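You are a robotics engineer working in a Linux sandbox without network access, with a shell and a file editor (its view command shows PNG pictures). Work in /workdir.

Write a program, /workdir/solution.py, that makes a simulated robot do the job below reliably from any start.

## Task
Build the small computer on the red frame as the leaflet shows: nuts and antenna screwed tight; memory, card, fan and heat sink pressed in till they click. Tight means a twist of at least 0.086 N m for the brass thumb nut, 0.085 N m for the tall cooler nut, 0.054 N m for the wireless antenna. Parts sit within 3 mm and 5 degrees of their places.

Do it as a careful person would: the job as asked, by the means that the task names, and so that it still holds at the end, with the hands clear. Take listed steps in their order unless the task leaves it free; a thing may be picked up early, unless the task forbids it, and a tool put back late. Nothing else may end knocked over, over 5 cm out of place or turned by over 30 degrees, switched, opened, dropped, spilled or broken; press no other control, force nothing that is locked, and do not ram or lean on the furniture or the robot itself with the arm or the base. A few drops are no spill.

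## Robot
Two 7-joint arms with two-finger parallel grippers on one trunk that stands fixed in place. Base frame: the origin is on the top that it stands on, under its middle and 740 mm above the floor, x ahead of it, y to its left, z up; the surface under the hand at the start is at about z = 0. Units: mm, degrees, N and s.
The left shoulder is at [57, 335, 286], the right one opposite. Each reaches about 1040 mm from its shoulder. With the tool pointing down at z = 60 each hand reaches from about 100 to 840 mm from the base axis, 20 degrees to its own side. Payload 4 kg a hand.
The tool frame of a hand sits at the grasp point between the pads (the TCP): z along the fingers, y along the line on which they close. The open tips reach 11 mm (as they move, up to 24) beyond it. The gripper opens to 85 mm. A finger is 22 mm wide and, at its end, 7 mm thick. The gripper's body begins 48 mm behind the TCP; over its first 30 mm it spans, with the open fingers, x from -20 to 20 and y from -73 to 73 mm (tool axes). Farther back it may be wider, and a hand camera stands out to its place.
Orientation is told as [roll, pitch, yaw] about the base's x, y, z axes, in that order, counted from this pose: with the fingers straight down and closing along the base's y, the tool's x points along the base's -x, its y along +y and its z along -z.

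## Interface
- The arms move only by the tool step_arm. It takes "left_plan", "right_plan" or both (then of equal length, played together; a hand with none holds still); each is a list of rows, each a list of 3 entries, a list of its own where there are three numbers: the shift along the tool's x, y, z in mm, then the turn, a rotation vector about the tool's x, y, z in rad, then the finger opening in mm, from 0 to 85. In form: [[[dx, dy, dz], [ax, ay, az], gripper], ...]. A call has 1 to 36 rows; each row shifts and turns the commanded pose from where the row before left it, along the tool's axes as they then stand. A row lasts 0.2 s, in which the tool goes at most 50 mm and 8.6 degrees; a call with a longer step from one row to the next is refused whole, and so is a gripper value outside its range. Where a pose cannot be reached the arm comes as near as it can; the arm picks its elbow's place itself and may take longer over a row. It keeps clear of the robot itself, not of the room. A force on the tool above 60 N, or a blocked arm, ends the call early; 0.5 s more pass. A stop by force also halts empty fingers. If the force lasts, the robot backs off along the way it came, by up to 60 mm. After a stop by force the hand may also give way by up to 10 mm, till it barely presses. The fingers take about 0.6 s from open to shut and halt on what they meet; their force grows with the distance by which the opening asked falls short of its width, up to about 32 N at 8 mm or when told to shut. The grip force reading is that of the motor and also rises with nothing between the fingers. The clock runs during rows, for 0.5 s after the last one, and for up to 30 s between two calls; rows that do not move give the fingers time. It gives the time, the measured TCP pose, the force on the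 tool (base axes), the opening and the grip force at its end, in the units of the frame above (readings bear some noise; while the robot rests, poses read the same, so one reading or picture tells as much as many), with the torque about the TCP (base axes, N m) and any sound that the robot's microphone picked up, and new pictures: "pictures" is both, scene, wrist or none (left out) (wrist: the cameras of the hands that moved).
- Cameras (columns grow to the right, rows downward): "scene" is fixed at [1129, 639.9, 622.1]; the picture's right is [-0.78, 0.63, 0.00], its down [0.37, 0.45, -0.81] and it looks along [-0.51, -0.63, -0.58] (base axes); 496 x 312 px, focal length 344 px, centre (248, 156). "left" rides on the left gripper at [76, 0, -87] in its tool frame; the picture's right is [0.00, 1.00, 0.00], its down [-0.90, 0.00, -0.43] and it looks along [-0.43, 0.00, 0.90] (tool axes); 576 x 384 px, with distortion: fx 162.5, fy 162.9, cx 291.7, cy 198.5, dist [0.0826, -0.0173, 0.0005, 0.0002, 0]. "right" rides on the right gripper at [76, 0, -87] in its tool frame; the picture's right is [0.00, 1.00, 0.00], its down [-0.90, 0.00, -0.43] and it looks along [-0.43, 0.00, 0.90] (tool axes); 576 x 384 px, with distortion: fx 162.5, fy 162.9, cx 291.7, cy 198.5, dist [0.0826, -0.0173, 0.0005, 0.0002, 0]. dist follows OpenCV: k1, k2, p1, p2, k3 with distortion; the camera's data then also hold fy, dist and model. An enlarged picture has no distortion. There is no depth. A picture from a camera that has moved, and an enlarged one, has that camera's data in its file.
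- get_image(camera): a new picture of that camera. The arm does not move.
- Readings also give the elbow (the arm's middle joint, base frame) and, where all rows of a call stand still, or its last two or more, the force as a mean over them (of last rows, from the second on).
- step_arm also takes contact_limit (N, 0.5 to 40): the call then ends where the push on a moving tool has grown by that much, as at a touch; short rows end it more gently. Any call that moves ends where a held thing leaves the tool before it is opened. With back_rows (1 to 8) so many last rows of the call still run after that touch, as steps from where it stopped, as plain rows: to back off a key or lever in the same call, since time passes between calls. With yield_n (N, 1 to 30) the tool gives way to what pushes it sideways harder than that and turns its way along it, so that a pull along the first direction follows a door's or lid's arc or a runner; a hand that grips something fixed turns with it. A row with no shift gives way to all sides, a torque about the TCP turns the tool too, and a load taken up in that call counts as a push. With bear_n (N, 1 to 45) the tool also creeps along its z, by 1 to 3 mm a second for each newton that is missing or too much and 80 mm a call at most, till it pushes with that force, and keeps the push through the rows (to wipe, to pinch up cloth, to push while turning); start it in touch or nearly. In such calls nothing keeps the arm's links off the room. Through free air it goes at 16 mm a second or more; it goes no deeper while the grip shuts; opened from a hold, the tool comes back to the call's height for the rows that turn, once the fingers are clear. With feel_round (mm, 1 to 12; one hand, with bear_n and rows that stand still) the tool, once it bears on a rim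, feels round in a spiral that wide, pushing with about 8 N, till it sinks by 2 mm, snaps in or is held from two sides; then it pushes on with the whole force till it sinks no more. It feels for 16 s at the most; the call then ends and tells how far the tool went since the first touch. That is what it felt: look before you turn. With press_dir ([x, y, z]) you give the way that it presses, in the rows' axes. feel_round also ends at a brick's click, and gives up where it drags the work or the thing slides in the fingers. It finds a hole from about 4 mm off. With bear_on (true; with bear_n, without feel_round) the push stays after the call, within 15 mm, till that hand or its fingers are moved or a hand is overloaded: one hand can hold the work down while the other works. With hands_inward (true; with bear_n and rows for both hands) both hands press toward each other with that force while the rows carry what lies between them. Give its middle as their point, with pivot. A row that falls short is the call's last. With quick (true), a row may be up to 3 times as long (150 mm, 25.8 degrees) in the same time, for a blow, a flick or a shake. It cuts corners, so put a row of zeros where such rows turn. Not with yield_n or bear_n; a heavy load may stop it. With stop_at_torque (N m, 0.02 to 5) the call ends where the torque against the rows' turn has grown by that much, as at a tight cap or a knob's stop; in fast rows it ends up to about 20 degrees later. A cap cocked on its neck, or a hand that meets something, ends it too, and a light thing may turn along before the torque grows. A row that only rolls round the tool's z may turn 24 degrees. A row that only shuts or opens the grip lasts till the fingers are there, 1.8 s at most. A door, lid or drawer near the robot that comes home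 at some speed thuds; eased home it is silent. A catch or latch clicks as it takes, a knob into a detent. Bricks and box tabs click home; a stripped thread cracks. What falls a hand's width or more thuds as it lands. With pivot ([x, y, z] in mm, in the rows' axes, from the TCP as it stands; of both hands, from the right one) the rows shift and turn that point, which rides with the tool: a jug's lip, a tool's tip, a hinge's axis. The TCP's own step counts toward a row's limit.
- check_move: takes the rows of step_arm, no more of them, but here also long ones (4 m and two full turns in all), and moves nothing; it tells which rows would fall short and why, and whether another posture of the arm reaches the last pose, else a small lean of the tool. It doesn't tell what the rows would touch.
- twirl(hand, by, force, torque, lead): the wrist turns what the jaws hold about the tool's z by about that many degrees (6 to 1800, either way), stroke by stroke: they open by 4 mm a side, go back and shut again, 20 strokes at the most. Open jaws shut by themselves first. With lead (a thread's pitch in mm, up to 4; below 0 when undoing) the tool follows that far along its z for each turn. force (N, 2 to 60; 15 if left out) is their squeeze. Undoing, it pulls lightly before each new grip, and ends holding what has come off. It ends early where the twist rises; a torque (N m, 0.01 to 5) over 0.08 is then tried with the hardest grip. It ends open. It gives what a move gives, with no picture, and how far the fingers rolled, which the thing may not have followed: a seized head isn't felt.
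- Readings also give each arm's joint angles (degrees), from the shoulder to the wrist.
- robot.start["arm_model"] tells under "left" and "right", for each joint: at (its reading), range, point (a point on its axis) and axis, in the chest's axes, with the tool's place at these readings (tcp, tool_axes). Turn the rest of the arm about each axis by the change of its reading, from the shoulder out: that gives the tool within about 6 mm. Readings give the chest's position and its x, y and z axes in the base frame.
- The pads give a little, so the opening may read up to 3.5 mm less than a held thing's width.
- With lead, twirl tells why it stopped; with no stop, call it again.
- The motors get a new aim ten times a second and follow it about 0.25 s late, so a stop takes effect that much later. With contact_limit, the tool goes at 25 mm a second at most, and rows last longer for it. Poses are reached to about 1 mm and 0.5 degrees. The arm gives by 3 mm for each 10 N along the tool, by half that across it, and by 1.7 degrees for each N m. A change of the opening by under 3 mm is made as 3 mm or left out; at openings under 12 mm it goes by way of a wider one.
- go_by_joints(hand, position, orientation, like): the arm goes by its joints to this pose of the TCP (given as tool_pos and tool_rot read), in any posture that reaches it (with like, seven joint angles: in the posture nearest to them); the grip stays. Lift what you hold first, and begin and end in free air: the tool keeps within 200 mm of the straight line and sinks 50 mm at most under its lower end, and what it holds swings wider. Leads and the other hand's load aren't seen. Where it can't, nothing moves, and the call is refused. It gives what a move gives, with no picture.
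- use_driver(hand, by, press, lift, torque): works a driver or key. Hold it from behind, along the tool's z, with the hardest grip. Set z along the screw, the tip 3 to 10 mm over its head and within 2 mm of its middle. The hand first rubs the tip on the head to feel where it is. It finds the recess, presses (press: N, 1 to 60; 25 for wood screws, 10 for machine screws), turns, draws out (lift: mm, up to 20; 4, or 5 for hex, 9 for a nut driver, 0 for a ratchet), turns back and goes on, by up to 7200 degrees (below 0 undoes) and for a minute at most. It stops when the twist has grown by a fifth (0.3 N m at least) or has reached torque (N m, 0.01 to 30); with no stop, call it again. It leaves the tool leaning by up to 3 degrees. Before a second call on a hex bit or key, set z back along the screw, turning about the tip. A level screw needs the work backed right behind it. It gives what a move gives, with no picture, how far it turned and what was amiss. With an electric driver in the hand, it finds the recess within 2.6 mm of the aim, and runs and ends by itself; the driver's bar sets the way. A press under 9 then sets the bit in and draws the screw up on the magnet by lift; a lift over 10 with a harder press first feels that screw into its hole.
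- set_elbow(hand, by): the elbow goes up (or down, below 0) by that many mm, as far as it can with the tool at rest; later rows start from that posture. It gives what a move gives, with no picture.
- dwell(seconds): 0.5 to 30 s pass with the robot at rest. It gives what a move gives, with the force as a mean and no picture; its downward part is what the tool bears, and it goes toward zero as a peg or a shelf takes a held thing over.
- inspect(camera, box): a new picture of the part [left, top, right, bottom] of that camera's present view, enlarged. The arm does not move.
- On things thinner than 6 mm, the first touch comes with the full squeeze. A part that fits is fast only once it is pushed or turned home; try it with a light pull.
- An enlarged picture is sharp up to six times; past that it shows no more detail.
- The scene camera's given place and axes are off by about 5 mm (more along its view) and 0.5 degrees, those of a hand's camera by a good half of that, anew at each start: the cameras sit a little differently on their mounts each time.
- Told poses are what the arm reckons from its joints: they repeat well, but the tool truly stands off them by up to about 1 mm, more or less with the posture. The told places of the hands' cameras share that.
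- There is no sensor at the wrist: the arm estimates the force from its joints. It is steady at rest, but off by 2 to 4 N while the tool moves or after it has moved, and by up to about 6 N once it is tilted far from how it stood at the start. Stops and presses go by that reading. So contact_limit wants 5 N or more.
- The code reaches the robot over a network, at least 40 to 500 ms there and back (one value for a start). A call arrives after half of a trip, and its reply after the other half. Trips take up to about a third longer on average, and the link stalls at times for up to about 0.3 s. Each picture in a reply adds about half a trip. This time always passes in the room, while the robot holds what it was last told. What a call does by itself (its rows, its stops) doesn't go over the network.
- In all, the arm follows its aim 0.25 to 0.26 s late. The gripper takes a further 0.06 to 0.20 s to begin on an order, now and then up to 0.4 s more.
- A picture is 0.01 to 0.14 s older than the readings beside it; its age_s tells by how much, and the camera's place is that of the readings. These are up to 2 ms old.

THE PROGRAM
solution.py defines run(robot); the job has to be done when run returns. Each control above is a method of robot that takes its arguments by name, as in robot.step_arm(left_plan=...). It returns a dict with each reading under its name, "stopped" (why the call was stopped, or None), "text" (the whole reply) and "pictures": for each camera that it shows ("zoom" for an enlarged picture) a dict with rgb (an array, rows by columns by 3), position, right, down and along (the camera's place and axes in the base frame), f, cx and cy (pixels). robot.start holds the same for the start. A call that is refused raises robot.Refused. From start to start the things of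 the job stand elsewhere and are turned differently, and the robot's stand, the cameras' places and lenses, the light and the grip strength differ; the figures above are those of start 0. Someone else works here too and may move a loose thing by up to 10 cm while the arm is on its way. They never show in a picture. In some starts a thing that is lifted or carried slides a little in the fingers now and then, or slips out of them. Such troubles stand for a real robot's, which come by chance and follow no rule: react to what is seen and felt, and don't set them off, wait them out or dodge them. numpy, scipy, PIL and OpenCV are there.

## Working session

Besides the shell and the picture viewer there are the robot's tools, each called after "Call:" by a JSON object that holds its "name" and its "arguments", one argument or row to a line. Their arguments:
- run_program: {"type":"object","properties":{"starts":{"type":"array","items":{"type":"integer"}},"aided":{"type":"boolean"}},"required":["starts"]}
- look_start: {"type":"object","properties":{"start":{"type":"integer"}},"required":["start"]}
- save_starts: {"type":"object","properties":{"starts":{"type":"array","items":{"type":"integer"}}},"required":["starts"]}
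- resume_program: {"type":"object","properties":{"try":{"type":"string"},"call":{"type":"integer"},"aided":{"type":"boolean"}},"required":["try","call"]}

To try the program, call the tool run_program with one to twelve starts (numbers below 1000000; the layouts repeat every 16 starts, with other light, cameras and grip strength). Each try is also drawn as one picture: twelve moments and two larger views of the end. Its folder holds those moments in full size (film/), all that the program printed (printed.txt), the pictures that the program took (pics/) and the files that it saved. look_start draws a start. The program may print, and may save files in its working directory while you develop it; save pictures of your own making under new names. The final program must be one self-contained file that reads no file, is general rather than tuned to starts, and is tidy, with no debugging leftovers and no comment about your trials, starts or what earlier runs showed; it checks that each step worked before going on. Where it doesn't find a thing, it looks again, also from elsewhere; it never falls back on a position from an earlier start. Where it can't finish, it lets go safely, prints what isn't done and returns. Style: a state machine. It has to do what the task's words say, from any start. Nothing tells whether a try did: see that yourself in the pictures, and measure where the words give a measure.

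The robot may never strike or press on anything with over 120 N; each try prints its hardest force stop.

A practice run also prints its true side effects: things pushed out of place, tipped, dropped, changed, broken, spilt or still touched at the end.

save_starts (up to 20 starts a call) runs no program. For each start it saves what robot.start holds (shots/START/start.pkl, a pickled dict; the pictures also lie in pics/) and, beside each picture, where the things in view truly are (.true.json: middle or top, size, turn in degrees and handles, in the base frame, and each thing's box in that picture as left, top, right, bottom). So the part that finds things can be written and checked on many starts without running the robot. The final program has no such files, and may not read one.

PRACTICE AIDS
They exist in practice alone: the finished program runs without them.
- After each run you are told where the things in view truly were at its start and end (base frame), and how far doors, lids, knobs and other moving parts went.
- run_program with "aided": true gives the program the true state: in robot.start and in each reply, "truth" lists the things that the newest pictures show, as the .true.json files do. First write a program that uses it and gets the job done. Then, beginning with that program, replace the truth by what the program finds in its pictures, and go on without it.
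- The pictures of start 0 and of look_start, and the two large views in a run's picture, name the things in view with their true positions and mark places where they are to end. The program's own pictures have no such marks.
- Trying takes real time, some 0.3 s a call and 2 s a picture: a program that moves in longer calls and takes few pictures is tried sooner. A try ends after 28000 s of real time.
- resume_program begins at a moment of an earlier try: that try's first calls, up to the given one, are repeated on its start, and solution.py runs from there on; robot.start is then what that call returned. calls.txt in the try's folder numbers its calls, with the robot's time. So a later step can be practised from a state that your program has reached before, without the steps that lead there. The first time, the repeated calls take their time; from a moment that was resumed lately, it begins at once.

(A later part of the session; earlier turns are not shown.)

```bash
cd /workdir && python3 lg.py 017_start41 92 100 a | cut -c1-420 | grep "^#"; grep "^#100 " runs/017_start41/log.txt; python3 lg.py 017_start41 190 232 q | grep -v "^== \(recover\|verify\)" | cut -c1-150; echo =====;  python3 lg.py 017_start37 80 300 q | grep -v "^== \(recover\|verify\)" | cut -c1-150
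```

```text
#92 t166 l 5 cl7} [730.8 322.1 42.5] [0.0 5.0 90.4] F [0.7 -1.2 1.2] w 43.3 J7 80.2
#93 t167 l 3 [730.5 322.1 42.9] [0.1 5.0 90.4] F [1.4 -1.7 0.8] w 35.1 J7 80.2
#95 t169 l 4 cl22} [730.5 322.1 60.6] [0.1 5.0 90.4] F [2.2 -2.0 -1.7] w 35.1 J7 80.3
#96 t172 l 15 [609.6 -118.3 89.4] [0.0 2.2 89.7] F [-0.2 -1.1 -1.7] w 35.1 J7 45.1
#98 t174 l 5 [610.1 -118.9 63.2] [0.0 2.2 89.7] F [1.4 -0.9 -1.2] w 35.1 J7 44.7
#100 t176 l 4 cl7} [611.3 -118.0 58.5] [0.0 1.9 89.8] F [0.4 -0.6 2.9] w 0.0 J7 44.8 stops so far: 1 the hardest at 60 N | STOP 4: the force on the tool passed its limit at 60 N (the readings are from after the stop)
#100 t176 step_ l 4 {'contact_limit': 7} [611.3, -118.0, 58.5] [0.0, 1.9, 89.8] F [0.4, -0.6, 2.9] w 0.0 J7 44.8 stops so far: 1, the hardest at 60 N | stopped in row 4 (left hand): the force on the tool passed its limit at 60 N (the readings are from after the stop)
 CONFIRM True pic 87 0.68 moved [0.1 -0.5 0 0 0 0.4] err [-0 -0.1] foot +1.7 yaw -0.0 tilt 0/0
 FOLLOW pic 88 slid 0.0 0.0 sp [0.2 0.3 0.3 -0 -0 0.1] err [-0.9 0.3] foot +2.1 yaw +0.1 tilt 0/0
== seat cooler t327
 FOLLOW pic 89 slid 9.2 7.4 sp [0.3 0.3 0.3 -0 -0 0.1] err [0.4 1.6] foot -12.8 yaw +0.1 tilt 7/0
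== seat cooler t332
 FOLLOW pic 90 slid 0.0 0.0 sp [0.3 0.3 0.3 -0 -0 0.1] err [-0.4 1.1] foot -1.3 yaw -0.3 tilt 0/8
 ALIGN True pic 90 sup 0.78 by [-0.5 0.4 0.2] frame [633.5 -113.6 1.3 0 ] err [0.1 0.3] foot +1.3 yaw +0.0 tilt 0/0
 FOLLOW pic 91 slid 0.0 0.0 sp [0.3 0.3 0.3 -0 -0 0.1] err [-0.3 1.3] foot -0.7 yaw +0.1 tilt 0/7
 ALIGN True pic 91 sup 0.76 by [0.1 0.3 -0 ] frame [633.6 -113.3 1.3 -0 ] err [0.3 0.6] foot +1.3 yaw -0.0 tilt 0/0
#202 t338 r 7 cl7} [628.9 -118.5 89.3] [0.0 -17.4 -179.8] F [-0.3 2.2 0.7] w 54.0 J7 -16.7 stops so far: 1 the hardest at 60 N | STOP 5: touch
 HEIGHT -3.4 rest 0.0 []
 ALIGN True pic 92 sup 0.74 by [-0.3 0.1 0.3] frame [633.4 -113.2 1.6 -0 ] err [-0 0.7] foot +1.6 yaw -0.1 tilt 0/0
 MATCH cooler True pic 92 0.74 [609.5 -117.4 47.3] err [0.5 0.6] foot -0.7 yaw +0.1 tilt 0/0
 MATCH tall cooler nut True pic 94 0.85 [485 -3.9 26 ] err [-0 1.1] foot +1.7 yaw +0.0 tilt 0/0
 MATCH graphics card True pic 96 0.66 [485.6 -123.9 38.2] err [0.6 1.1] foot +0.2 yaw -0.0 tilt 0/0
 CONFIRM True pic 98 0.78 moved [-0.1 -0.1 0 -0 -0 -0 ] err [-0.2 1 ] foot +1.7 yaw +0.0 tilt 0/0
 FOLLOW pic 99 slid 8.3 11.9 sp [0 0 0 -0 0 -0] err [-5.1 -6 ] foot -2.8 yaw +0.0 tilt 12/2
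== seat tall cooler nut t374
 FOLLOW pic 100 slid 0.0 0.0 sp [0 0 0 -0 0 -0] err [-6.3 1.1] foot -1.7 yaw +0.0 tilt 0/12
 ALIGN True pic 100 sup 0.81 by [-0.4 0.3 -0.3] frame [633 -113 1.2 0 ] err [-0.4 0.9] foot +1.2 yaw +0.0 tilt 0/0
 FOLLOW pic 101 slid 0.0 0.0 sp [0 0 0 -0 0 -0] err [-7.2 1 ] foot -1.5 yaw +0.0 tilt 0/12
 ALIGN True pic 101 sup 0.82 by [0 -0.2 -0 ] frame [633 -113.2 1.2 0 ] err [-0.4 0.7] foot +1.2 yaw +0.0 tilt 0/0
== set_back tall cooler nut t382 it went down beside its thread
 ALIGN True pic 102 sup 0.89 by [1.2 -0.8 -0.2] frame [634.1 -114.1 1.1 -0 ] err [0.7 -0.2] foot +1.0 yaw -0.1 tilt 0/0
== seat tall cooler nut t386
 FOLLOW pic 103 slid 0.0 0.0 sp [0 0 0 -0 0 -0] err [-6.9 1.5] foot -2.0 yaw +0.0 tilt 0/12
 ALIGN True pic 103 sup 0.81 by [-1 0.7 0.1] frame [633.1 -113.3 1.1 0 ] err [-0.3 0.6] foot +1.1 yaw +0.0 tilt 0/0
=====
 ALIGN True pic 46 sup 0.73 by [-0.1 0.2 0.7] frame [684.7 -65.5 0.1 0 ]
 MATCH motherboard True pic 46 0.78 [685.3 -65.6 42.8] err [-0.7 0.4] foot +0.5 yaw +0.0 tilt 0/0
 MATCH graphics card True pic 48 0.61 [496.4 -118 33.7] err [-0.6 -0 ] foot +3.7 yaw +0.2 tilt 0/6
 CONFIRM True pic 50 0.40 moved [-0 0.3 -0 0 -0 -0.1] err [-0.7 0.3] foot +3.6 yaw +0.1 tilt 0/6
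 FOLLOW pic 51 slid 0.0 0.0 sp [-0.1 0.4 -0 0 0 0.1] err [-1.4 -0.2] foot +3.3 yaw +0.3 tilt 0/5
== seat graphics card t156
 FOLLOW pic 52 slid 3.7 4.4 sp [-0.1 0.4 -0 0 0 0.1] err [-0.8 1.9] foot +3.0 yaw -0.1 tilt 5/5
== seat graphics card t160
 FOLLOW pic 53 slid 0.0 0.0 sp [-0.1 0.4 -0 0 0 0.1] err [-1.2 1.9] foot +10.9 yaw +0.0 tilt 0/10
 ALIGN True pic 53 sup 0.87 by [0.3 -0.6 -0.3] frame [685 -66 -0.2 0 ] err [-0.4 -0.2] foot -0.2 yaw +0.0 tilt 0/0
 FOLLOW pic 54 slid 0.0 0.0 sp [-0.1 0.4 -0 0 0 0.1] err [-0.6 2.2] foot +10.9 yaw +0.1 tilt 0/10
 ALIGN True pic 54 sup 0.86 by [-0.4 -0 -0.2] frame [684.6 -66 -0.4 -0 ] err [-0.8 -0.2] foot -0.4 yaw -0.0 tilt 0/0
#100 t166 r 5 cl7} [752.6 -88.7 94.3] [-0.1 19.2 -90.0] F [-0.6 -1.2 1.4] w 16.4 J7 69.1 STOP 4: touch
#101 t167 r 5 cl9} [752.7 -88.7 92.8] [-0.1 19.2 -90.0] F [-0.4 -1.2 -0.6] w 16.4 J7 69.2 STOP 5: touch
 HEIGHT 1.6 rest 1.2 []
 ALIGN True pic 55 sup 0.84 by [-1.5 -0.2 0.7] frame [683.1 -66.1 0.3 -0.1] err [-0.3 -0.3] foot +0.3 yaw -0.1 tilt 0/0
 MATCH graphics card True pic 55 0.72 [750.2 -75.4 60.1] err [-0.8 0.6] foot +1.1 yaw -0.5 tilt 0/0
== press graphics card t200
#115 t208 r 8 [744.0 -76.0 114.0] [4.0 -0.1 -69.4] F [0.2 -0.2 5.5] w 0.0 J7 82.8 heard: snap
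 MATCH antenna True pic 57 0.84 [595.3 375.2 33.9] err [0.3 0.2] foot -1.1 yaw +0.0 tilt 0/0
 MATCH drive True pic 59 0.67 [537.6 303.2 55.4] err [-2.4 -1.8] foot -1.8 yaw -0.1 tilt 4/0
 CONFIRM True pic 61 0.76 moved [0.2 -0.2 0 0 -0 0 ] err [0.5 -0 ] foot -1.1 yaw +0.0 tilt 0/0
 FOLLOW pic 62 slid 0.0 0.0 sp [-0.5 0 -0.4 -0 -0.2 -0 ] err [-0.1 0.6] foot -1.5 yaw +0.0 tilt 0/0
== seat antenna t242
 FOLLOW pic 63 slid 0.0 0.0 sp [-0.5 0 -0.4 -0 -0.2 -0 ] err [0.8 -0.1] foot -1.2 yaw +0.0 tilt 0/0
 ALIGN True pic 63 sup 0.85 by [1.9 0.5 0.4] frame [684.9 -65.6 0.7 0 ] err [0.4 0.3] foot +0.7 yaw +0.0 tilt 0/0
 FOLLOW pic 64 slid 0.0 0.0 sp [-0.5 0 -0.4 -0 -0.2 -0 ] err [0.7 -0.9] foot -0.8 yaw +0.0 tilt 0/0
 ALIGN True pic 64 sup 0.78 by [0 -0.3 0.1] frame [684.9 -65.8 0.8 0 ] err [0.5 0 ] foot +0.8 yaw -0.0 tilt 0/0
 HEIGHT 1.9 rest 3.7 []
 ALIGN True pic 65 sup 0.82 by [-1.3 0.1 -0 ] frame [683.7 -65.7 0.8 -0 ] err [-0.8 0.2] foot +0.8 yaw -0.0 tilt 0/0
 MATCH antenna True pic 65 0.81 [654.4 -140 89.4] err [-0.6 0 ] foot +1.4 yaw +0.0 tilt 0/0
== screw antenna t266
 ALIGN True pic 67 sup 0.86 by [0.2 -0.3 -0.3] frame [683.9 -66 0.5 -0 ] err [-0.6 -0.2] foot +0.5 yaw -0.0 tilt 0/0
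#152 t335 twirl r 0 {'by': 720 'torque': 0.082} [654.2 -139.3 95.3] [0.1 -0.3 131.4] F [1.0 -0.1 1.3] w 19.2 J7 -55.7 fingers rolled: 396.0 | strokes:
#154 t347 twirl r 0 {'by': 720 'torque': 0.082} [654.7 -140.5 94.4] [0.0 0.1 130.4] F [1.6 1.8 1.2] w 18.9 J7 -56.7 fingers rolled: 2.0 | strokes: 2 |
 MATCH drive True pic 68 0.72 [540.5 199.9 55 ] err [0.5 -0.1] foot -1.0 yaw +0.2 tilt 0/0
 CONFIRM True pic 70 0.71 moved [-0.2 -0.1 -0 -0 0 0 ] err [0.3 -0.2] foot -1.0 yaw +0.2 tilt 0/0
 FOLLOW pic 71 slid 0.0 0.0 sp [-0.2 0.1 -0.4 -0.2 0.1 0.1] err [0.8 0.5] foot -1.4 yaw +0.3 tilt 0/0
== seat drive t367
 FOLLOW pic 72 slid 6.9 0.4 sp [-0.2 0.1 -0.4 -0.2 0.1 0.1] err [1 0.2] foot -8.1 yaw -0.1 tilt 0/0
== seat drive t370
 FOLLOW pic 73 slid 0.0 0.0 sp [-0.2 0.1 -0.4 -0.2 0.1 0.1] err [0.8 0.6] foot -7.7 yaw -0.1 tilt 0/0
 ALIGN True pic 73 sup 0.70 by [1.3 0.3 0.2] frame [685 -65.6 0.7 -0.1] err [1.6 0.3] foot +0.7 yaw -0.1 tilt 0/0
 FOLLOW pic 74 slid 0.0 0.0 sp [-0.2 0.1 -0.4 -0.2 0.1 0.1] err [0.4 0.4] foot -8.2 yaw -0.1 tilt 0/1
 ALIGN True pic 74 sup 0.48 by [0.1 0.4 0.4] frame [685.2 -65.3 1.1 -0.1] err [1.7 0.6] foot +1.1 yaw -0.1 tilt 0/0
 HEIGHT -3.7 rest 0.0 []
 ALIGN True pic 75 sup 0.62 by [0.7 -0.4 -0.2] frame [685.3 -65.3 0.9 -0.4] err [1.8 0.6] foot +0.9 yaw -0.4 tilt 0/0
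 MATCH drive True pic 75 0.66 [767.8 83.4 61.3] err [0.8 0.4] foot -2.6 yaw -0.1 tilt 0/0
 MATCH power supply True pic 77 0.87 [750.6 300.2 25.3] err [0.6 0.2] foot -0.5 yaw +0.1 tilt 0/0
 CONFIRM True pic 79 0.76 moved [0.3 -0.1 0 -0 0 -0 ] err [1 0.2] foot -0.5 yaw +0.1 tilt 0/0
 FOLLOW pic 80 slid 0.0 0.0 sp [-0.3 -0.1 -0.8 -0 -0.3 0 ] err [1.2 0.1] foot -1.0 yaw +0.2 tilt 0/0
== seat power supply t399
 FOLLOW pic 81 slid 0.0 0.0 sp [-0.3 -0.1 -0.8 -0 -0.3 0 ] err [1.4 0.1] foot -1.2 yaw +0.7 tilt 0/0
 ALIGN True pic 81 sup 0.81 by [-0.6 0.5 0.3] frame [685.3 -64.6 1.2 -0.1] err [1.9 1.2] foot +1.2 yaw -0.1 tilt 0/0
 FOLLOW pic 82 slid 0.0 0.0 sp [-0.3 -0.1 -0.8 -0 -0.3 0 ] err [1.6 -0.3] foot -1.6 yaw -0.3 tilt 0/0
 ALIGN True pic 82 sup 0.76 by [0.1 -0.3 -0 ] frame [685.7 -64.9 1.2 0 ] err [2.3 1 ] foot +1.2 yaw -0.0 tilt 0/0
#194 t406 l 5 cl7} [646.0 82.7 56.3] [0.1 0.5 179.6] F [-0.6 0.8 -0.6] w 54.0 J7 -25.6 STOP 5: touch
#195 t408 l 3 cl9} [646.2 82.6 56.3] [0.1 0.0 -179.9] F [-1.1 1.8 -0.9] w 54.0 J7 -25.8 STOP 3: touch
 HEIGHT 2.1 rest 0.0 []
 ALIGN True pic 83 sup 0.72 by [-0.4 0.2 0.6] frame [685.5 -64.7 1.8 0.1] err [2 1.2] foot +1.8 yaw +0.1 tilt 0/0
 MATCH power supply True pic 83 0.84 [645.6 82.8 37.4] err [0.6 -0.2] foot -0.2 yaw +0.2 tilt 4/5
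== set_back power supply t415 it sits 1.9 mm aside 1.7 mm high and 4 degrees off
 ALIGN True pic 85 sup 0.91 by [-0.7 -0.5 -0.6] frame [684.7 -65.2 1.2 0 ] err [1.3 0.7] foot +1.2 yaw -0.0 tilt 0/0
 MATCH power supply True pic 86 0.85 [646.1 82.7 37.6] err [1.1 -0.3] foot -0.2 yaw +0.4 tilt 4/5
 CONFIRM True pic 88 0.68 moved [-0 0.3 0 -0 0 -0.2] err [1.1 -0.1] foot -0.2 yaw +0.2 tilt 4/5
 FOLLOW pic 89 slid 0.0 0.0 sp [-0.8 -0 -0.1 0 -0.5 -0.1] err [1.6 0.2] foot -0.5 yaw +0.0 tilt 5/5
== seat power supply t437
 FOLLOW pic 90 slid 0.0 0.0 sp [-0.8 -0 -0.1 0 -0.5 -0.1] err [1.3 -0.4] foot -0.2 yaw +0.0 tilt 0/0
 ALIGN True pic 90 sup 0.79 by [0.6 0.1 0.1] frame [685.4 -65.1 1.2 0 ] err [1.9 0.8] foot +1.2 yaw +0.0 tilt 0/0
 FOLLOW pic 91 slid 0.0 0.0 sp [-0.8 -0 -0.1 0 -0.5 -0.1] err [0.9 -0.2] foot -0.9 yaw -0.0 tilt 0/0
 ALIGN True pic 91 sup 0.76 by [-0 -0 0.1] frame [685.5 -65.1 1.3 0.1] err [2 0.8] foot +1.3 yaw +0.1 tilt 0/0
#219 t443 l 5 cl7} [644.8 82.7 58.2] [-0.1 0.0 180.0] F [0.5 1.6 -2.8] w 54.0 J7 -22.0 STOP 5: touch
#220 t444 l 3 cl9} [644.1 82.1 57.6] [-0.2 0.1 180.0] F [-0.1 1.0 -0.9] w 54.0 J7 -22.1 STOP 3: touch
 HEIGHT 3.3 rest 0.0 []
 ALIGN True pic 92 sup 0.70 by [0.1 0.1 -0.4] frame [685.7 -65 0.9 0.1] err [2.2 0.9] foot +0.9 yaw +0.1 tilt 0/0
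 MATCH power supply True pic 92 0.80 [643.4 82.9 34.8] err [1.4 0.9] foot +1.0 yaw +0.2 tilt 0/0
 MATCH memory module True pic 94 0.76 [738.7 180.1 24.6] err [3.7 0.1] foot -0.0 yaw +0.2 tilt 0/0
 CONFIRM True pic 96 0.52 moved [-0.3 -0.1 0 0 -0 0.2] err [3.5 0 ] foot -0.0 yaw +0.3 tilt 0/0
 FOLLOW pic 97 slid 0.0 0.0 sp [-0.2 0.1 -0.1 0 0.1 -0.1] err [4.1 0.1] foot -0.5 yaw +0.3 tilt 0/0
== seat memory module t466
 FOLLOW pic 98 slid 2.9 0.3 sp [-0.2 0.1 -0.1 0 0.1 -0.1] err [1.5 0.5] foot +0.4 yaw -0.0 tilt 0/0
 ALIGN True pic 98 sup 0.85 by [-0.5 -0.6 -0.3] frame [684.9 -65.6 0.6 -0.2] err [1.5 0.3] foot +0.6 yaw -0.2 tilt 0/0
 FOLLOW pic 99 slid 0.0 0.0 sp [-0.2 0.1 -0.1 0 0.1 -0.1] err [0.8 -0.1] foot +1.0 yaw -0.0 tilt 0/0
 ALIGN True pic 99 sup 0.78 by [-0.6 -0 0.1] frame [684.4 -65.6 0.7 -0.2] err [0.9 0.2] foot +0.7 yaw -0.2 tilt 0/0
#241 t473 l 4 cl7} [672.9 -19.6 77.2] [-0.1 5.1 179.8] F [-0.4 0.5 0.7] w 6.8 J7 -31.1 STOP 4: touch
#242 t475 l 3 cl9} [673.4 -19.6 77.3] [0.1 4.4 179.8] F [-0.7 0.1 1.1] w 6.8 J7 -30.8 STOP 3: touch
#243 t491 l 10 {'bear_n': 8 'feel_round': 3} [674.7 -17.9 72.7] [0.6 2.6 -179.9] F [-1.7 1.0 1.5] w 6.8 J7 -30.0 the left tool went since the first to
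 HEIGHT 1.2 rest 2.5 ['snap']
```

```bash
cd /workdir && sed -n 1,127p src/a_geom.py | grep -v '^\s*$' | grep "^def \|^import\|^from\|^[A-Z]" ; sed -n 143,280p src/a_geom.py; cat src/b_shapes.py
```

```text
import itertools
import re
from dataclasses import dataclass, field
from functools import cached_property, lru_cache, partial
import cv2
import numpy as np
from scipy.spatial.transform import Rotation
X, Y, Z = np.eye(3)
DOWNWARD = np.diag([-1.0, 1.0, -1.0, 1.0])
def shift(x, y=None, z=None):
def turn(axis, degrees=1.0):
def inverse(pose):
def carry(pose, points):
def dot(a, b):
def unit(vectors):
def nudged(pose, step):
def gap(start, end):
def apart(a, b):
def angle_between(a, b):
def angle_about(axis, a, b):
def heading(vector):
def wrapped(degrees):
def axes_pose(origin, y_axis, z_axis):
def raised(pose, height):
def at_height(pose, z):
def box_corners(box):
def skin(boxes, pitch):
def within(poses, points, boxes, margin=0.0):
class Shape:
    """A rigid thing as the cameras see it: edges to fit, solids that hide, and coloured surface spots."""

    def __init__(self, spacing=2.0):
        self.spacing = spacing
        self.points, self.tangents = np.zeros((0, 3)), np.zeros((0, 3))
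        self.solids = np.zeros((0, 2, 3))
        self.rods = []
        self.spots, self.tints = np.zeros((0, 3)), []

    def _edge(self, points, tangents):
        self.points = np.vstack([self.points, points])
        self.tangents = np.vstack([self.tangents, np.broadcast_to(tangents, points.shape)])

    def line(self, a, b):
        a, b = np.array(a, float), np.array(b, float)
        count = max(2, round(np.linalg.norm(b - a) / self.spacing))
        share = np.linspace(0, 1, count + 2)[1:-1, None]
        self._edge(a + share * (b - a), unit(b - a))

    def outline(self, corners):
        for a, b in zip(corners, corners[1:] + corners[:1]):
            self.line(a, b)

    def square(self, xs, ys, z):
        self.outline([(xs[0], ys[0], z), (xs[1], ys[0], z), (xs[1], ys[1], z), (xs[0], ys[1], z)])

    def ring(self, centre, radius, across=(X, Y)):
        count = max(14, round(2 * np.pi * radius / self.spacing))
        angles = np.linspace(0, 2 * np.pi, count, endpoint=False)[:, None]
        cos, sin = np.cos(angles), np.sin(angles)
        self._edge(centre + radius * (cos * across[0] + sin * across[1]), cos * across[1] - sin * across[0])

    def paint(self, tint, xs, ys, zs, pitch=None):
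        """Spots of one colour on a grid over a flat patch."""
        pitch = pitch or 2.5 * self.spacing
        grid = [np.linspace(lo, hi, 2 * max(1, round((hi - lo) / pitch)) + 1)[1::2] for lo, hi in (xs, ys, zs)]
        self.dab(tint, list(itertools.product(*grid)))

    def dab(self, tint, spots):
        self.spots = np.vstack([self.spots, spots])
        self.tints += [tint] * len(spots)

    def solid(self, xs, ys, zs):
        self.solids = np.vstack([self.solids, np.transpose([xs, ys, zs])[None]])

    def box(self, xs, ys, zs, tint=None, foot=True):
        self.solid(xs, ys, zs)
        self.square(xs, ys, zs[1])
        if foot:
            self.square(xs, ys, zs[0])
        if zs[1] - zs[0] > 5:
            for x, y in itertools.product(xs, ys):
                self.line((x, y, zs[0]), (x, y, zs[1]))
        for axis, end in itertools.product(range(3), range(2)) if tint else ():
            spans = [xs, ys, zs]
            spans[axis] = (spans[axis][end],) * 2
            self.paint(tint, *spans)

    def well(self, xs, ys, zs, inner_xs, inner_ys, tint=None):
        """Four walls round an opening."""
        for wall in (((xs[0], inner_xs[0]), ys), ((inner_xs[1], xs[1]), ys),
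                     (xs, (ys[0], inner_ys[0])), (xs, (inner_ys[1], ys[1]))):
            self.solid(*wall, zs)
            if tint:
                self.paint(tint, *wall, (zs[1], zs[1]))
        self.square(xs, ys, zs[1])
        self.square(xs, ys, zs[0])
        self.square(inner_xs, inner_ys, zs[1])

    def rod(self, x, y, zs, radius, tint=None, rims=(0, 1)):
        """A round bar along z."""
        self.rods.append((x, y, *zs, radius))
        for angle in np.radians([15, 35, 55, 75]):
            a, b = radius * np.cos(angle), radius * np.sin(angle)
            self.solid((x - a, x + a), (y - b, y + b), zs)
        for end in rims:
            self.ring(np.array([x, y, zs[end]]), radius)
        if tint:
            heights = np.linspace(*zs, 2 * max(1, round((zs[1] - zs[0]) / 5)) + 1)[1::2]
            for z in heights:
                self.dab(tint, np.add(circle(radius, z, 9), (x, y, 0)))

    def edges(self, eye):
        """Edge points and their directions, with the outlines that the rods show to this eye."""
        points, tangents = [self.points], [self.tangents]
        for x, y, low, high, radius in self.rods:
            offset = eye[:2] - (x, y)
            distance = np.linalg.norm(offset)
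            if distance > 2 * radius:
                heights = np.linspace(low, high, max(3, round((high - low) / self.spacing)) + 2)[1:-1]
                for side in (-1, 1):
                    angle = np.arctan2(offset[1], offset[0]) + side * np.arccos(radius / distance)
                    points.append([(x + radius * np.cos(angle), y + radius * np.sin(angle), z) for z in heights])
                    tangents.append(np.tile(Z, (len(heights), 1)))
        return np.vstack(points), np.vstack(tangents)

    @cached_property
    def bounds(self):
        return np.array([self.solids[:, 0].min(0), self.solids[:, 1].max(0)])

    @cached_property
    def middle(self):
        return self.bounds.mean(0)

    @cached_property
    def palette(self):
        return tuple(sorted(set(self.tints)))

    @cached_property
    def radius(self):
        return np.linalg.norm(self.bounds[1] - self.bounds[0]) / 2

    @cached_property
    def corners(self):
        return np.vstack([box_corners(box) for box in self.solids])

    def heights(self, pose):
        """The levels of its lowest and its highest point."""
        levels = carry(pose, self.corners)[:, 2]
        return levels.min(), levels.max()

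    def rested(self, pose, level):
        return raised(pose, level - self.heights(pose)[0])

    def levelled(self, pose):
        """The pose, tipped about the shape's middle by as little as makes one of its axes upright."""
        axis = pose[:3, np.abs(pose[2, :3]).argmax()]
        axis = axis * np.sign(axis[2])
        return nudged(pose @ shift(self.middle), np.r_[0, 0, 0, angle_between(axis, Z) * unit(np.cross(axis, Z))]) @ shift(-self.middle)


def span(middle, size):
    return middle - size / 2, middle + size / 2


def circle(radius, z, count):
    return [(radius * np.cos(angle), radius * np.sin(angle), z) for angle in np.arange(count) * 2 * np.pi / count]


# --------------------------------------------------------------------------
# The things. Each shape has its origin at the middle of its foot, and the axes that it has in the finished computer.
# --------------------------------------------------------------------------

MAT_TOP = 6.0
PLATE_TOP = 14.0
BOARD_SEAT = 24.0
POSTS = ((-75, -75), (75, 75), (75, -75), (-77, 27))


def frame_shape():
    """The red frame; its origin is on the table, under the middle of the motherboard's place."""
    shape = Shape(3.0)
    shape.solid((-99, 99), (-94, 194), (MAT_TOP, PLATE_TOP))
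    shape.square((-99.1, 99.1), (-94, 193.8), PLATE_TOP)
    shape.paint('red', (-99, 99), (-94, 194), (PLATE_TOP, PLATE_TOP), 12)
    for xs, ys in (((-108, -104), (-94, 194)), ((104, 108), (-94, 194)), ((-99, 99), (-103, -99)), ((-99, 99), (199, 203))):
        shape.paint('mat', xs, ys, (MAT_TOP, MAT_TOP), 8)
    shape.well(span(-40.1, 106.6), span(147.7, 61), (PLATE_TOP, 21.7), span(-40.1, 101), span(147.7, 55.2), 'black')
    for x in (41.9, 81.8):
        shape.well(span(x, 13.9), span(147.6, 76.6), (PLATE_TOP, 35.5), span(x, 8.4), span(147.6, 71.4), 'black')
    shape.spacing = 1.0
    for index, (x, y) in enumerate(POSTS):
        shape.rod(x, y, (PLATE_TOP, BOARD_SEAT - 0.3), 3.25, rims=(1,))
        shape.rod(x, y, (BOARD_SEAT, 34.0 if index < 2 else 27.5), 2.0 if index < 2 else 1.8, rims=(1,))
    return shape


def board_shape():
    shape, top = Shape(2.0), 1.6
    shape.solid((-85, 85), (-85, 85), (0, top))
    shape.square((-85.1, 85.1), (-85.1, 85.1), top)
    for xs, ys in (((-84, -52), (-60, 38)), ((2, 84), (-24, 38)), ((-70, 52), (52, 64)), ((52, 84), (-68, -56))):
        shape.paint('green', xs, ys, (top, top), 8)
    for y in (45.9, 69.9):
        shape.well(span(-12.9, 139.1), span(y, 9.0), (top, 8.3), span(-12.9, 130.5), span(y, 2.2), 'pale')
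    shape.well(span(62, 9), span(-10, 93), (top, 9.0), span(62, 4.2), span(-10, 87.8), 'black')
    for side in (-1, 1):
        shape.solid(span(36.2 + 13 * side, 2.6), span(-40, 28.6), (top, 5.0))
        shape.solid(span(36.2, 28.6), span(-40 + 13 * side, 2.6), (top, 5.0))
    shape.square(span(36.2, 12.3), span(-40, 12.3), 2.6)
    shape.box(span(-2.5, 74), span(-74, 21.2), (top, 31.4))
    shape.solid(span(-25, 46.8), span(-5, 46.8), (top, 4.7))
    shape.square(span(-25, 46.8), span(-5, 46.8), top)
    shape.square(span(-25, 38.3), span(-5, 38.3), 4.8)
    for side in (-1, 1):
        shape.solid(span(-25, 46.8), span(-5 + 22 * side, 2.8), (top, 7.3))
        shape.line((-48.4, -5 + 23.4 * side, 7.3), (-1.6, -5 + 23.4 * side, 7.3))
    shape.spacing = 1.2
    for x, y in POSTS:
        shape.ring(np.array([x, y, top]), 5.2)
        shape.ring(np.array([x, y, top]), 2.5)
    for x in (-65, 15):
        shape.rod(x, -5, (top, 9.2), 3.1, rims=(1,))
        shape.rod(x, -5, (9.2, 23.4), 2.0, rims=(1,))
        shape.solid(span(x, 2), span(-5, 2), (23, 26))
    for index in range(7):
        shape.rod(-55.7 + 9.93 * index, -50, (top, 8.7), 2.45, rims=(1,))
    shape.rod(-30.3, -74.6, (31.4, 36.5), 2.95)
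    return shape


def thumb_nut_shape():
    shape = Shape(1.0)
    shape.rod(0, 0, (0, 4), 4.5, rims=(0,))
    shape.rod(0, 0, (4, 16), 7.4, 'olive')
    for z, radius in ((0, 3.4), (16, 4.0), (16, 6.0)):
        shape.dab('brass', circle(radius, z, 8))
    for z in (0, 16):
        shape.ring(z * Z, 2.25)
        shape.dab('black', circle(0.7, z, 4))
    shape.dab('olive', circle(4.5, 2, 9))
    return shape


def tall_nut_shape():
    shape = Shape(1.0)
    shape.rod(0, 0, (0, 20.3), 5.5, rims=(0,))
    shape.rod(0, 0, (20.3, 35.6), 7.0, rims=(0,))
    shape.ring(36.5 * Z, 6.5)
    shape.solid((-4.5, 4.5), (-4.5, 4.5), (30, 36.5))
    for radius in (1.5, 3.2, 4.8):
        shape.dab('steel', circle(radius, 36.5, 8))
    return shape


def antenna_shape():
    shape = Shape(1.2)
    shape.rod(0, 0, (0, 9.3), 6.05)
    shape.rod(0, 0, (9.3, 31.3), 6.05, 'black', rims=(1,))
    shape.rod(0, 0, (31.3, 54.5), 4.6, 'black', rims=(1,))
    shape.solid((-2, 2), (-2, 2), (54, 58))
    shape.dab('black', circle(1.5, 58, 6))
    return shape


def processor_shape():
    shape = Shape(1.2)
    for half, cut, low, high, edges in ((20.05, 6.3, 0, 1.4, (0.7,)), (17.6, 5.6, 1.4, 6, (6,))):
        shape.solid((-half, half), (cut - half, half), (low, high))
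        shape.solid((-half, half - cut), (-half, half), (low, high))
        for z in edges:
            reach = half + 0.01
            shape.outline([(-reach, -reach, z), (reach - cut, -reach, z), (reach, cut - reach, z), (reach, reach, z), (-reach, reach, z)])
    shape.paint('steel', (-16, 16), (-4, 16), (6, 6), 7)
    shape.paint('steel', (-16, 2), (-16, -4), (6, 6), 7)
    shape.dab('brass', [(12.3 + along + inward, -12.3 + along - inward, 6) for along in (-2, -1, 0, 1, 2) for inward in (0, -0.8)])
    for along in (-12, -6, 0, 6, 12):
        shape.dab('green', [(along, 19, 1.4), (along, -19, 1.4), (19, along, 1.4), (-19, along, 1.4)])
    return shape


def heat_sink_shape():
    shape = Shape(1.2)
    shape.solid((-11, 11), (-11, 11), (0, 17))
    shape.square((-11, 11), (-11, 11), 0)
    for y in np.linspace(-10.45, 10.45, 7):
        shape.square((-11, 11), span(y, 1.1), 17)
    for side in (-1, 1):
        for x in (-11, 11):
            shape.line((x, 11 * side, 0), (x, 11 * side, 17))
        shape.paint('blue', (-11, 11), (11 * side,) * 2, (0, 17))
        shape.paint('blue', (11 * side,) * 2, (-11, 11), (0, 17))
    for z in (0, 17):
        shape.paint('blue', (-11, 11), (-11, 11), (z, z))
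    return shape


def cooler_shape():
    shape = Shape(1.5)
    shape.box((-26.9, 26.9), (-27, 27), (0, 26), foot=False)
    shape.square(span(0, 50.2), span(0, 50.2), 26)
    shape.paint('copper', (-23, 23), (-23, 23), (26, 26), 6)
    for side in (-1, 1):
        xs = sorted((26.9 * side, 46.7 * side))
        shape.box(xs, (-8.8, 8.8), (0, 3.0), foot=False)
        shape.ring(np.array([40 * side, 0, 3.0]), 2.8)
        shape.dab('pale', [(x * side, y, 3.0) for x in (32, 38, 44) for y in (-6, 6)])
        shape.paint('black', (-25, 25), (27 * side,) * 2, (6, 24), 9)
    return shape


def fan_shape():
    shape = Shape(1.5)
    shape.box((-25, 25), (-25, 25), (0, 15))
    shape.ring(15 * Z, 23.4)
    for radius in (5, 12, 17):
        shape.dab('black', circle(radius, 15, 12))
    for x, y in itertools.product((-1, 1), repeat=2):
        shape.dab('pale', [(a * x, b * y, 15) for a, b in ((22, 22), (19, 19), (22.5, 15), (15, 22.5), (22, 19), (19, 22))])
    return shape


def memory_shape():
    shape = Shape(2.0)
    shape.box((-66.5, 66.5), (-3.1, 3.1), (13, 37.2), foot=False)
    shape.solid((-66.5, 66.5), (-3.1, 3.1), (6, 14))
    shape.solid((-64, 64), (-0.7, 0.7), (0, 6))
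    shape.line((54.4, -3, 37.2), (54.4, 3, 37.2))
    shape.paint('purple', (-65, 52), (0, 0), (37.2, 37.2), 3)
    shape.paint('orange', (56, 65), (-1, 1), (37.2, 37.2), 1.2)
    for y in (-3.1, 3.1):
        shape.paint('purple', (-65, -32), (y, y), (14, 34), 9)
        shape.paint('purple', (32, 52), (y, y), (14, 34), 9)
        shape.paint('orange', (57, 64), (y, y), (33, 36), 1.5)
    return shape


def card_shape():
    shape = Shape(2.0)
    shape.box((-8, -4), (-67.8, 67.8), (7.3, 64), 'black')
    shape.box((-4, 8), (-66.5, 66.5), (8, 60.7))
    shape.paint('pale', (0, 6), (-64, 64), (60.7, 60.7), 3)
    for y in (-33, 33):
        shape.ring(np.array([8, y, 34.5]), 21.5, (Y, Z))
        shape.paint('black', (8, 8), span(y, 26), span(34.5, 26), 7)
    for y in (-61, 0, 61):
        shape.paint('pale', (8, 8), span(y, 6), (12, 56), 5)
    shape.solid((-5.8, -4.2), (-41.5, 41.5), (0, 7.3))
    shape.outline([(-5.81, -41.5, 7), (-5.81, -41.5, 0), (-5.81, 41.5, 0), (-5.81, 41.5, 7)])
    for x in (-5.8, -4.2):
        shape.paint('brass', (x, x), (-26, 40), (1, 3), 1.5)
    return shape


def drive_shape():
    shape = Shape(2.5)
    shape.box((-3.3, 3.3), (-34.7, 34.7), (0, 99.8))
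    shape.paint('teal', (-1.5, 1.5), (-33, 33), (99.8, 99.8), 2)
    for side in (-1, 1):
        shape.paint('teal', (0, 0), (34.7 * side,) * 2, (20, 98), 4)
        shape.paint('teal', (3.3 * side,) * 2, (-33, 33), (4, 26), 8)
        shape.paint('grey', (3.3 * side,) * 2, (-26, 26), (40, 56), 8)
    return shape


def supply_shape():
    shape = Shape(2.0)
    shape.box((-49.6, 49.6), (-26.6, 26.6), (0, 39.6))
    for side in (-1, 1):
        shape.paint('pale', (-48, 48), span(23.5 * side, 2), (39.6, 39.6), 4)
        shape.paint('pale', span(46 * side, 2), (-22, 22), (39.6, 39.6), 4)
    shape.paint('grey', (-38, 38), (-17, 17), (39.6, 39.6), 8)
    return shape


def holder_shape(length, width, height, floor=0.0):
    shape = Shape(2.0)
    shape.box(span(0, length), span(0, width), (floor, floor + height), 'pale')
    return shape


def mat_shape():
    shape, xs, ys = Shape(8.0), span(0, 320), span(0, 840)
    shape.solid(xs, ys, (0, MAT_TOP))
    shape.square(xs, ys, MAT_TOP)
    return shape


def leaflet_shapes():
    """The leaflet's lower margin, by which it is found, and the whole leaning sheet."""
    margin, sheet, slope = Shape(5.0), Shape(), np.array([-0.5, 0, 0.866])
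    margin.solid((-12, 0), (-210, 210), (-1, 0))
    margin.line((0, -210, 0), (0, 210, 0))
    margin.paint('pale', (-5, -5), (-208, 208), (0, 0), 8)
    for y in (-210, 210):
        for _ in range(4):
            margin.line((0, y, 0), (0, y, 0) + 40 * slope)
    for along in np.arange(9, 298, 9):
        sheet.solid((-150, (along - 9) * slope[0]), (-210, 210), ((along - 9) * slope[2], along * slope[2]))
    return margin, sheet


def pads_shape(opening):
    """The outlines of the finger pads, in the tool's frame."""
    shape, tip = Shape(1.0), tip_reach(opening)
    for side in (-1, 1):
        inner, grey, outer = (side * (opening / 2 + depth) for depth in (0.2, 1.7, 6.8))
        shape.line((11, grey, tip - 36), (11, grey, tip - 7))
        shape.line((11, outer, tip - 36), (11, outer, tip - 7))
        shape.line((11, grey, tip - 37.5), (11, outer, tip - 37.5))
        shape.line((9.7, grey, tip - 1.65), (9.7, outer, tip - 1.65))
        shape.line((6, inner, tip), (-6, inner, tip))
        shape.line((-11, inner, tip - 7), (-11, inner, tip - 26))
    return shape


def tip_reach(opening):
    """How far the finger tips stand beyond the TCP."""
    return np.sqrt(57.15 ** 2 - (opening / 2 - 4.9) ** 2) - 31.6


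def finger_solids(opening, squeezed=None):
    """Boxes round the fingers and round their links, in the tool's frame, over the way from opening to squeezed."""
    squeezed = opening if squeezed is None else squeezed
    tip, inner, half = tip_reach(squeezed), squeezed / 2, opening / 2
    fingers = (((-11, 11), (inner, half + 7), (tip - 38, tip)),
               ((-8, 8), (half + 6, half + 11), (tip - 14, tip - 5)),
               ((-8, 8), (half + 6, half + 14), (tip - 38, tip - 14)))
    links = (((-14, 14), (half + 3, half + 24), (tip - 55, tip - 33)),
             ((-20, 20), (max(half - 20, 3), max(half + 28, 55)), (-70, tip - 48)))
    return [np.array([[(xs[0], low, zs[0]), (xs[1], high, zs[1])] for xs, ys, zs in group for low, high in (ys, (-ys[1], -ys[0]))])
            for group in (fingers, links)]


PALM = np.array([[(-21, -58, -100), (21, 58, -48)], [(-33, -26, -100), (33, 26, -62)],
                 [(-57, -16, -116), (-33, 16, -86)], [(60, -13, -120), (100, 13, -82)]], float)
CUFF = np.array([[(-43, -25, -350), (43, 25, -84)], [(-25, -43, -350), (25, 43, -84)], [(38, -47, -168), (80, 47, -118)]], float)


def hand_solids(opening):
    return np.vstack([*finger_solids(opening), PALM, CUFF])


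@lru_cache(None)
def hand_skin(opening, squeezed):
    """Points on the hand, in groups, each with how far a thing between its points may be from the nearest."""
    fingers, links = finger_solids(opening, squeezed)
    return (skin(fingers, 4.5), 1.2), (skin(np.vstack([links, PALM]), 13), 6.0), (skin(CUFF, 32), 14.0)


FRAME, BOARD, MAT = frame_shape(), board_shape(), mat_shape()
LEAFLET_MARGIN, LEAFLET = leaflet_shapes()
```

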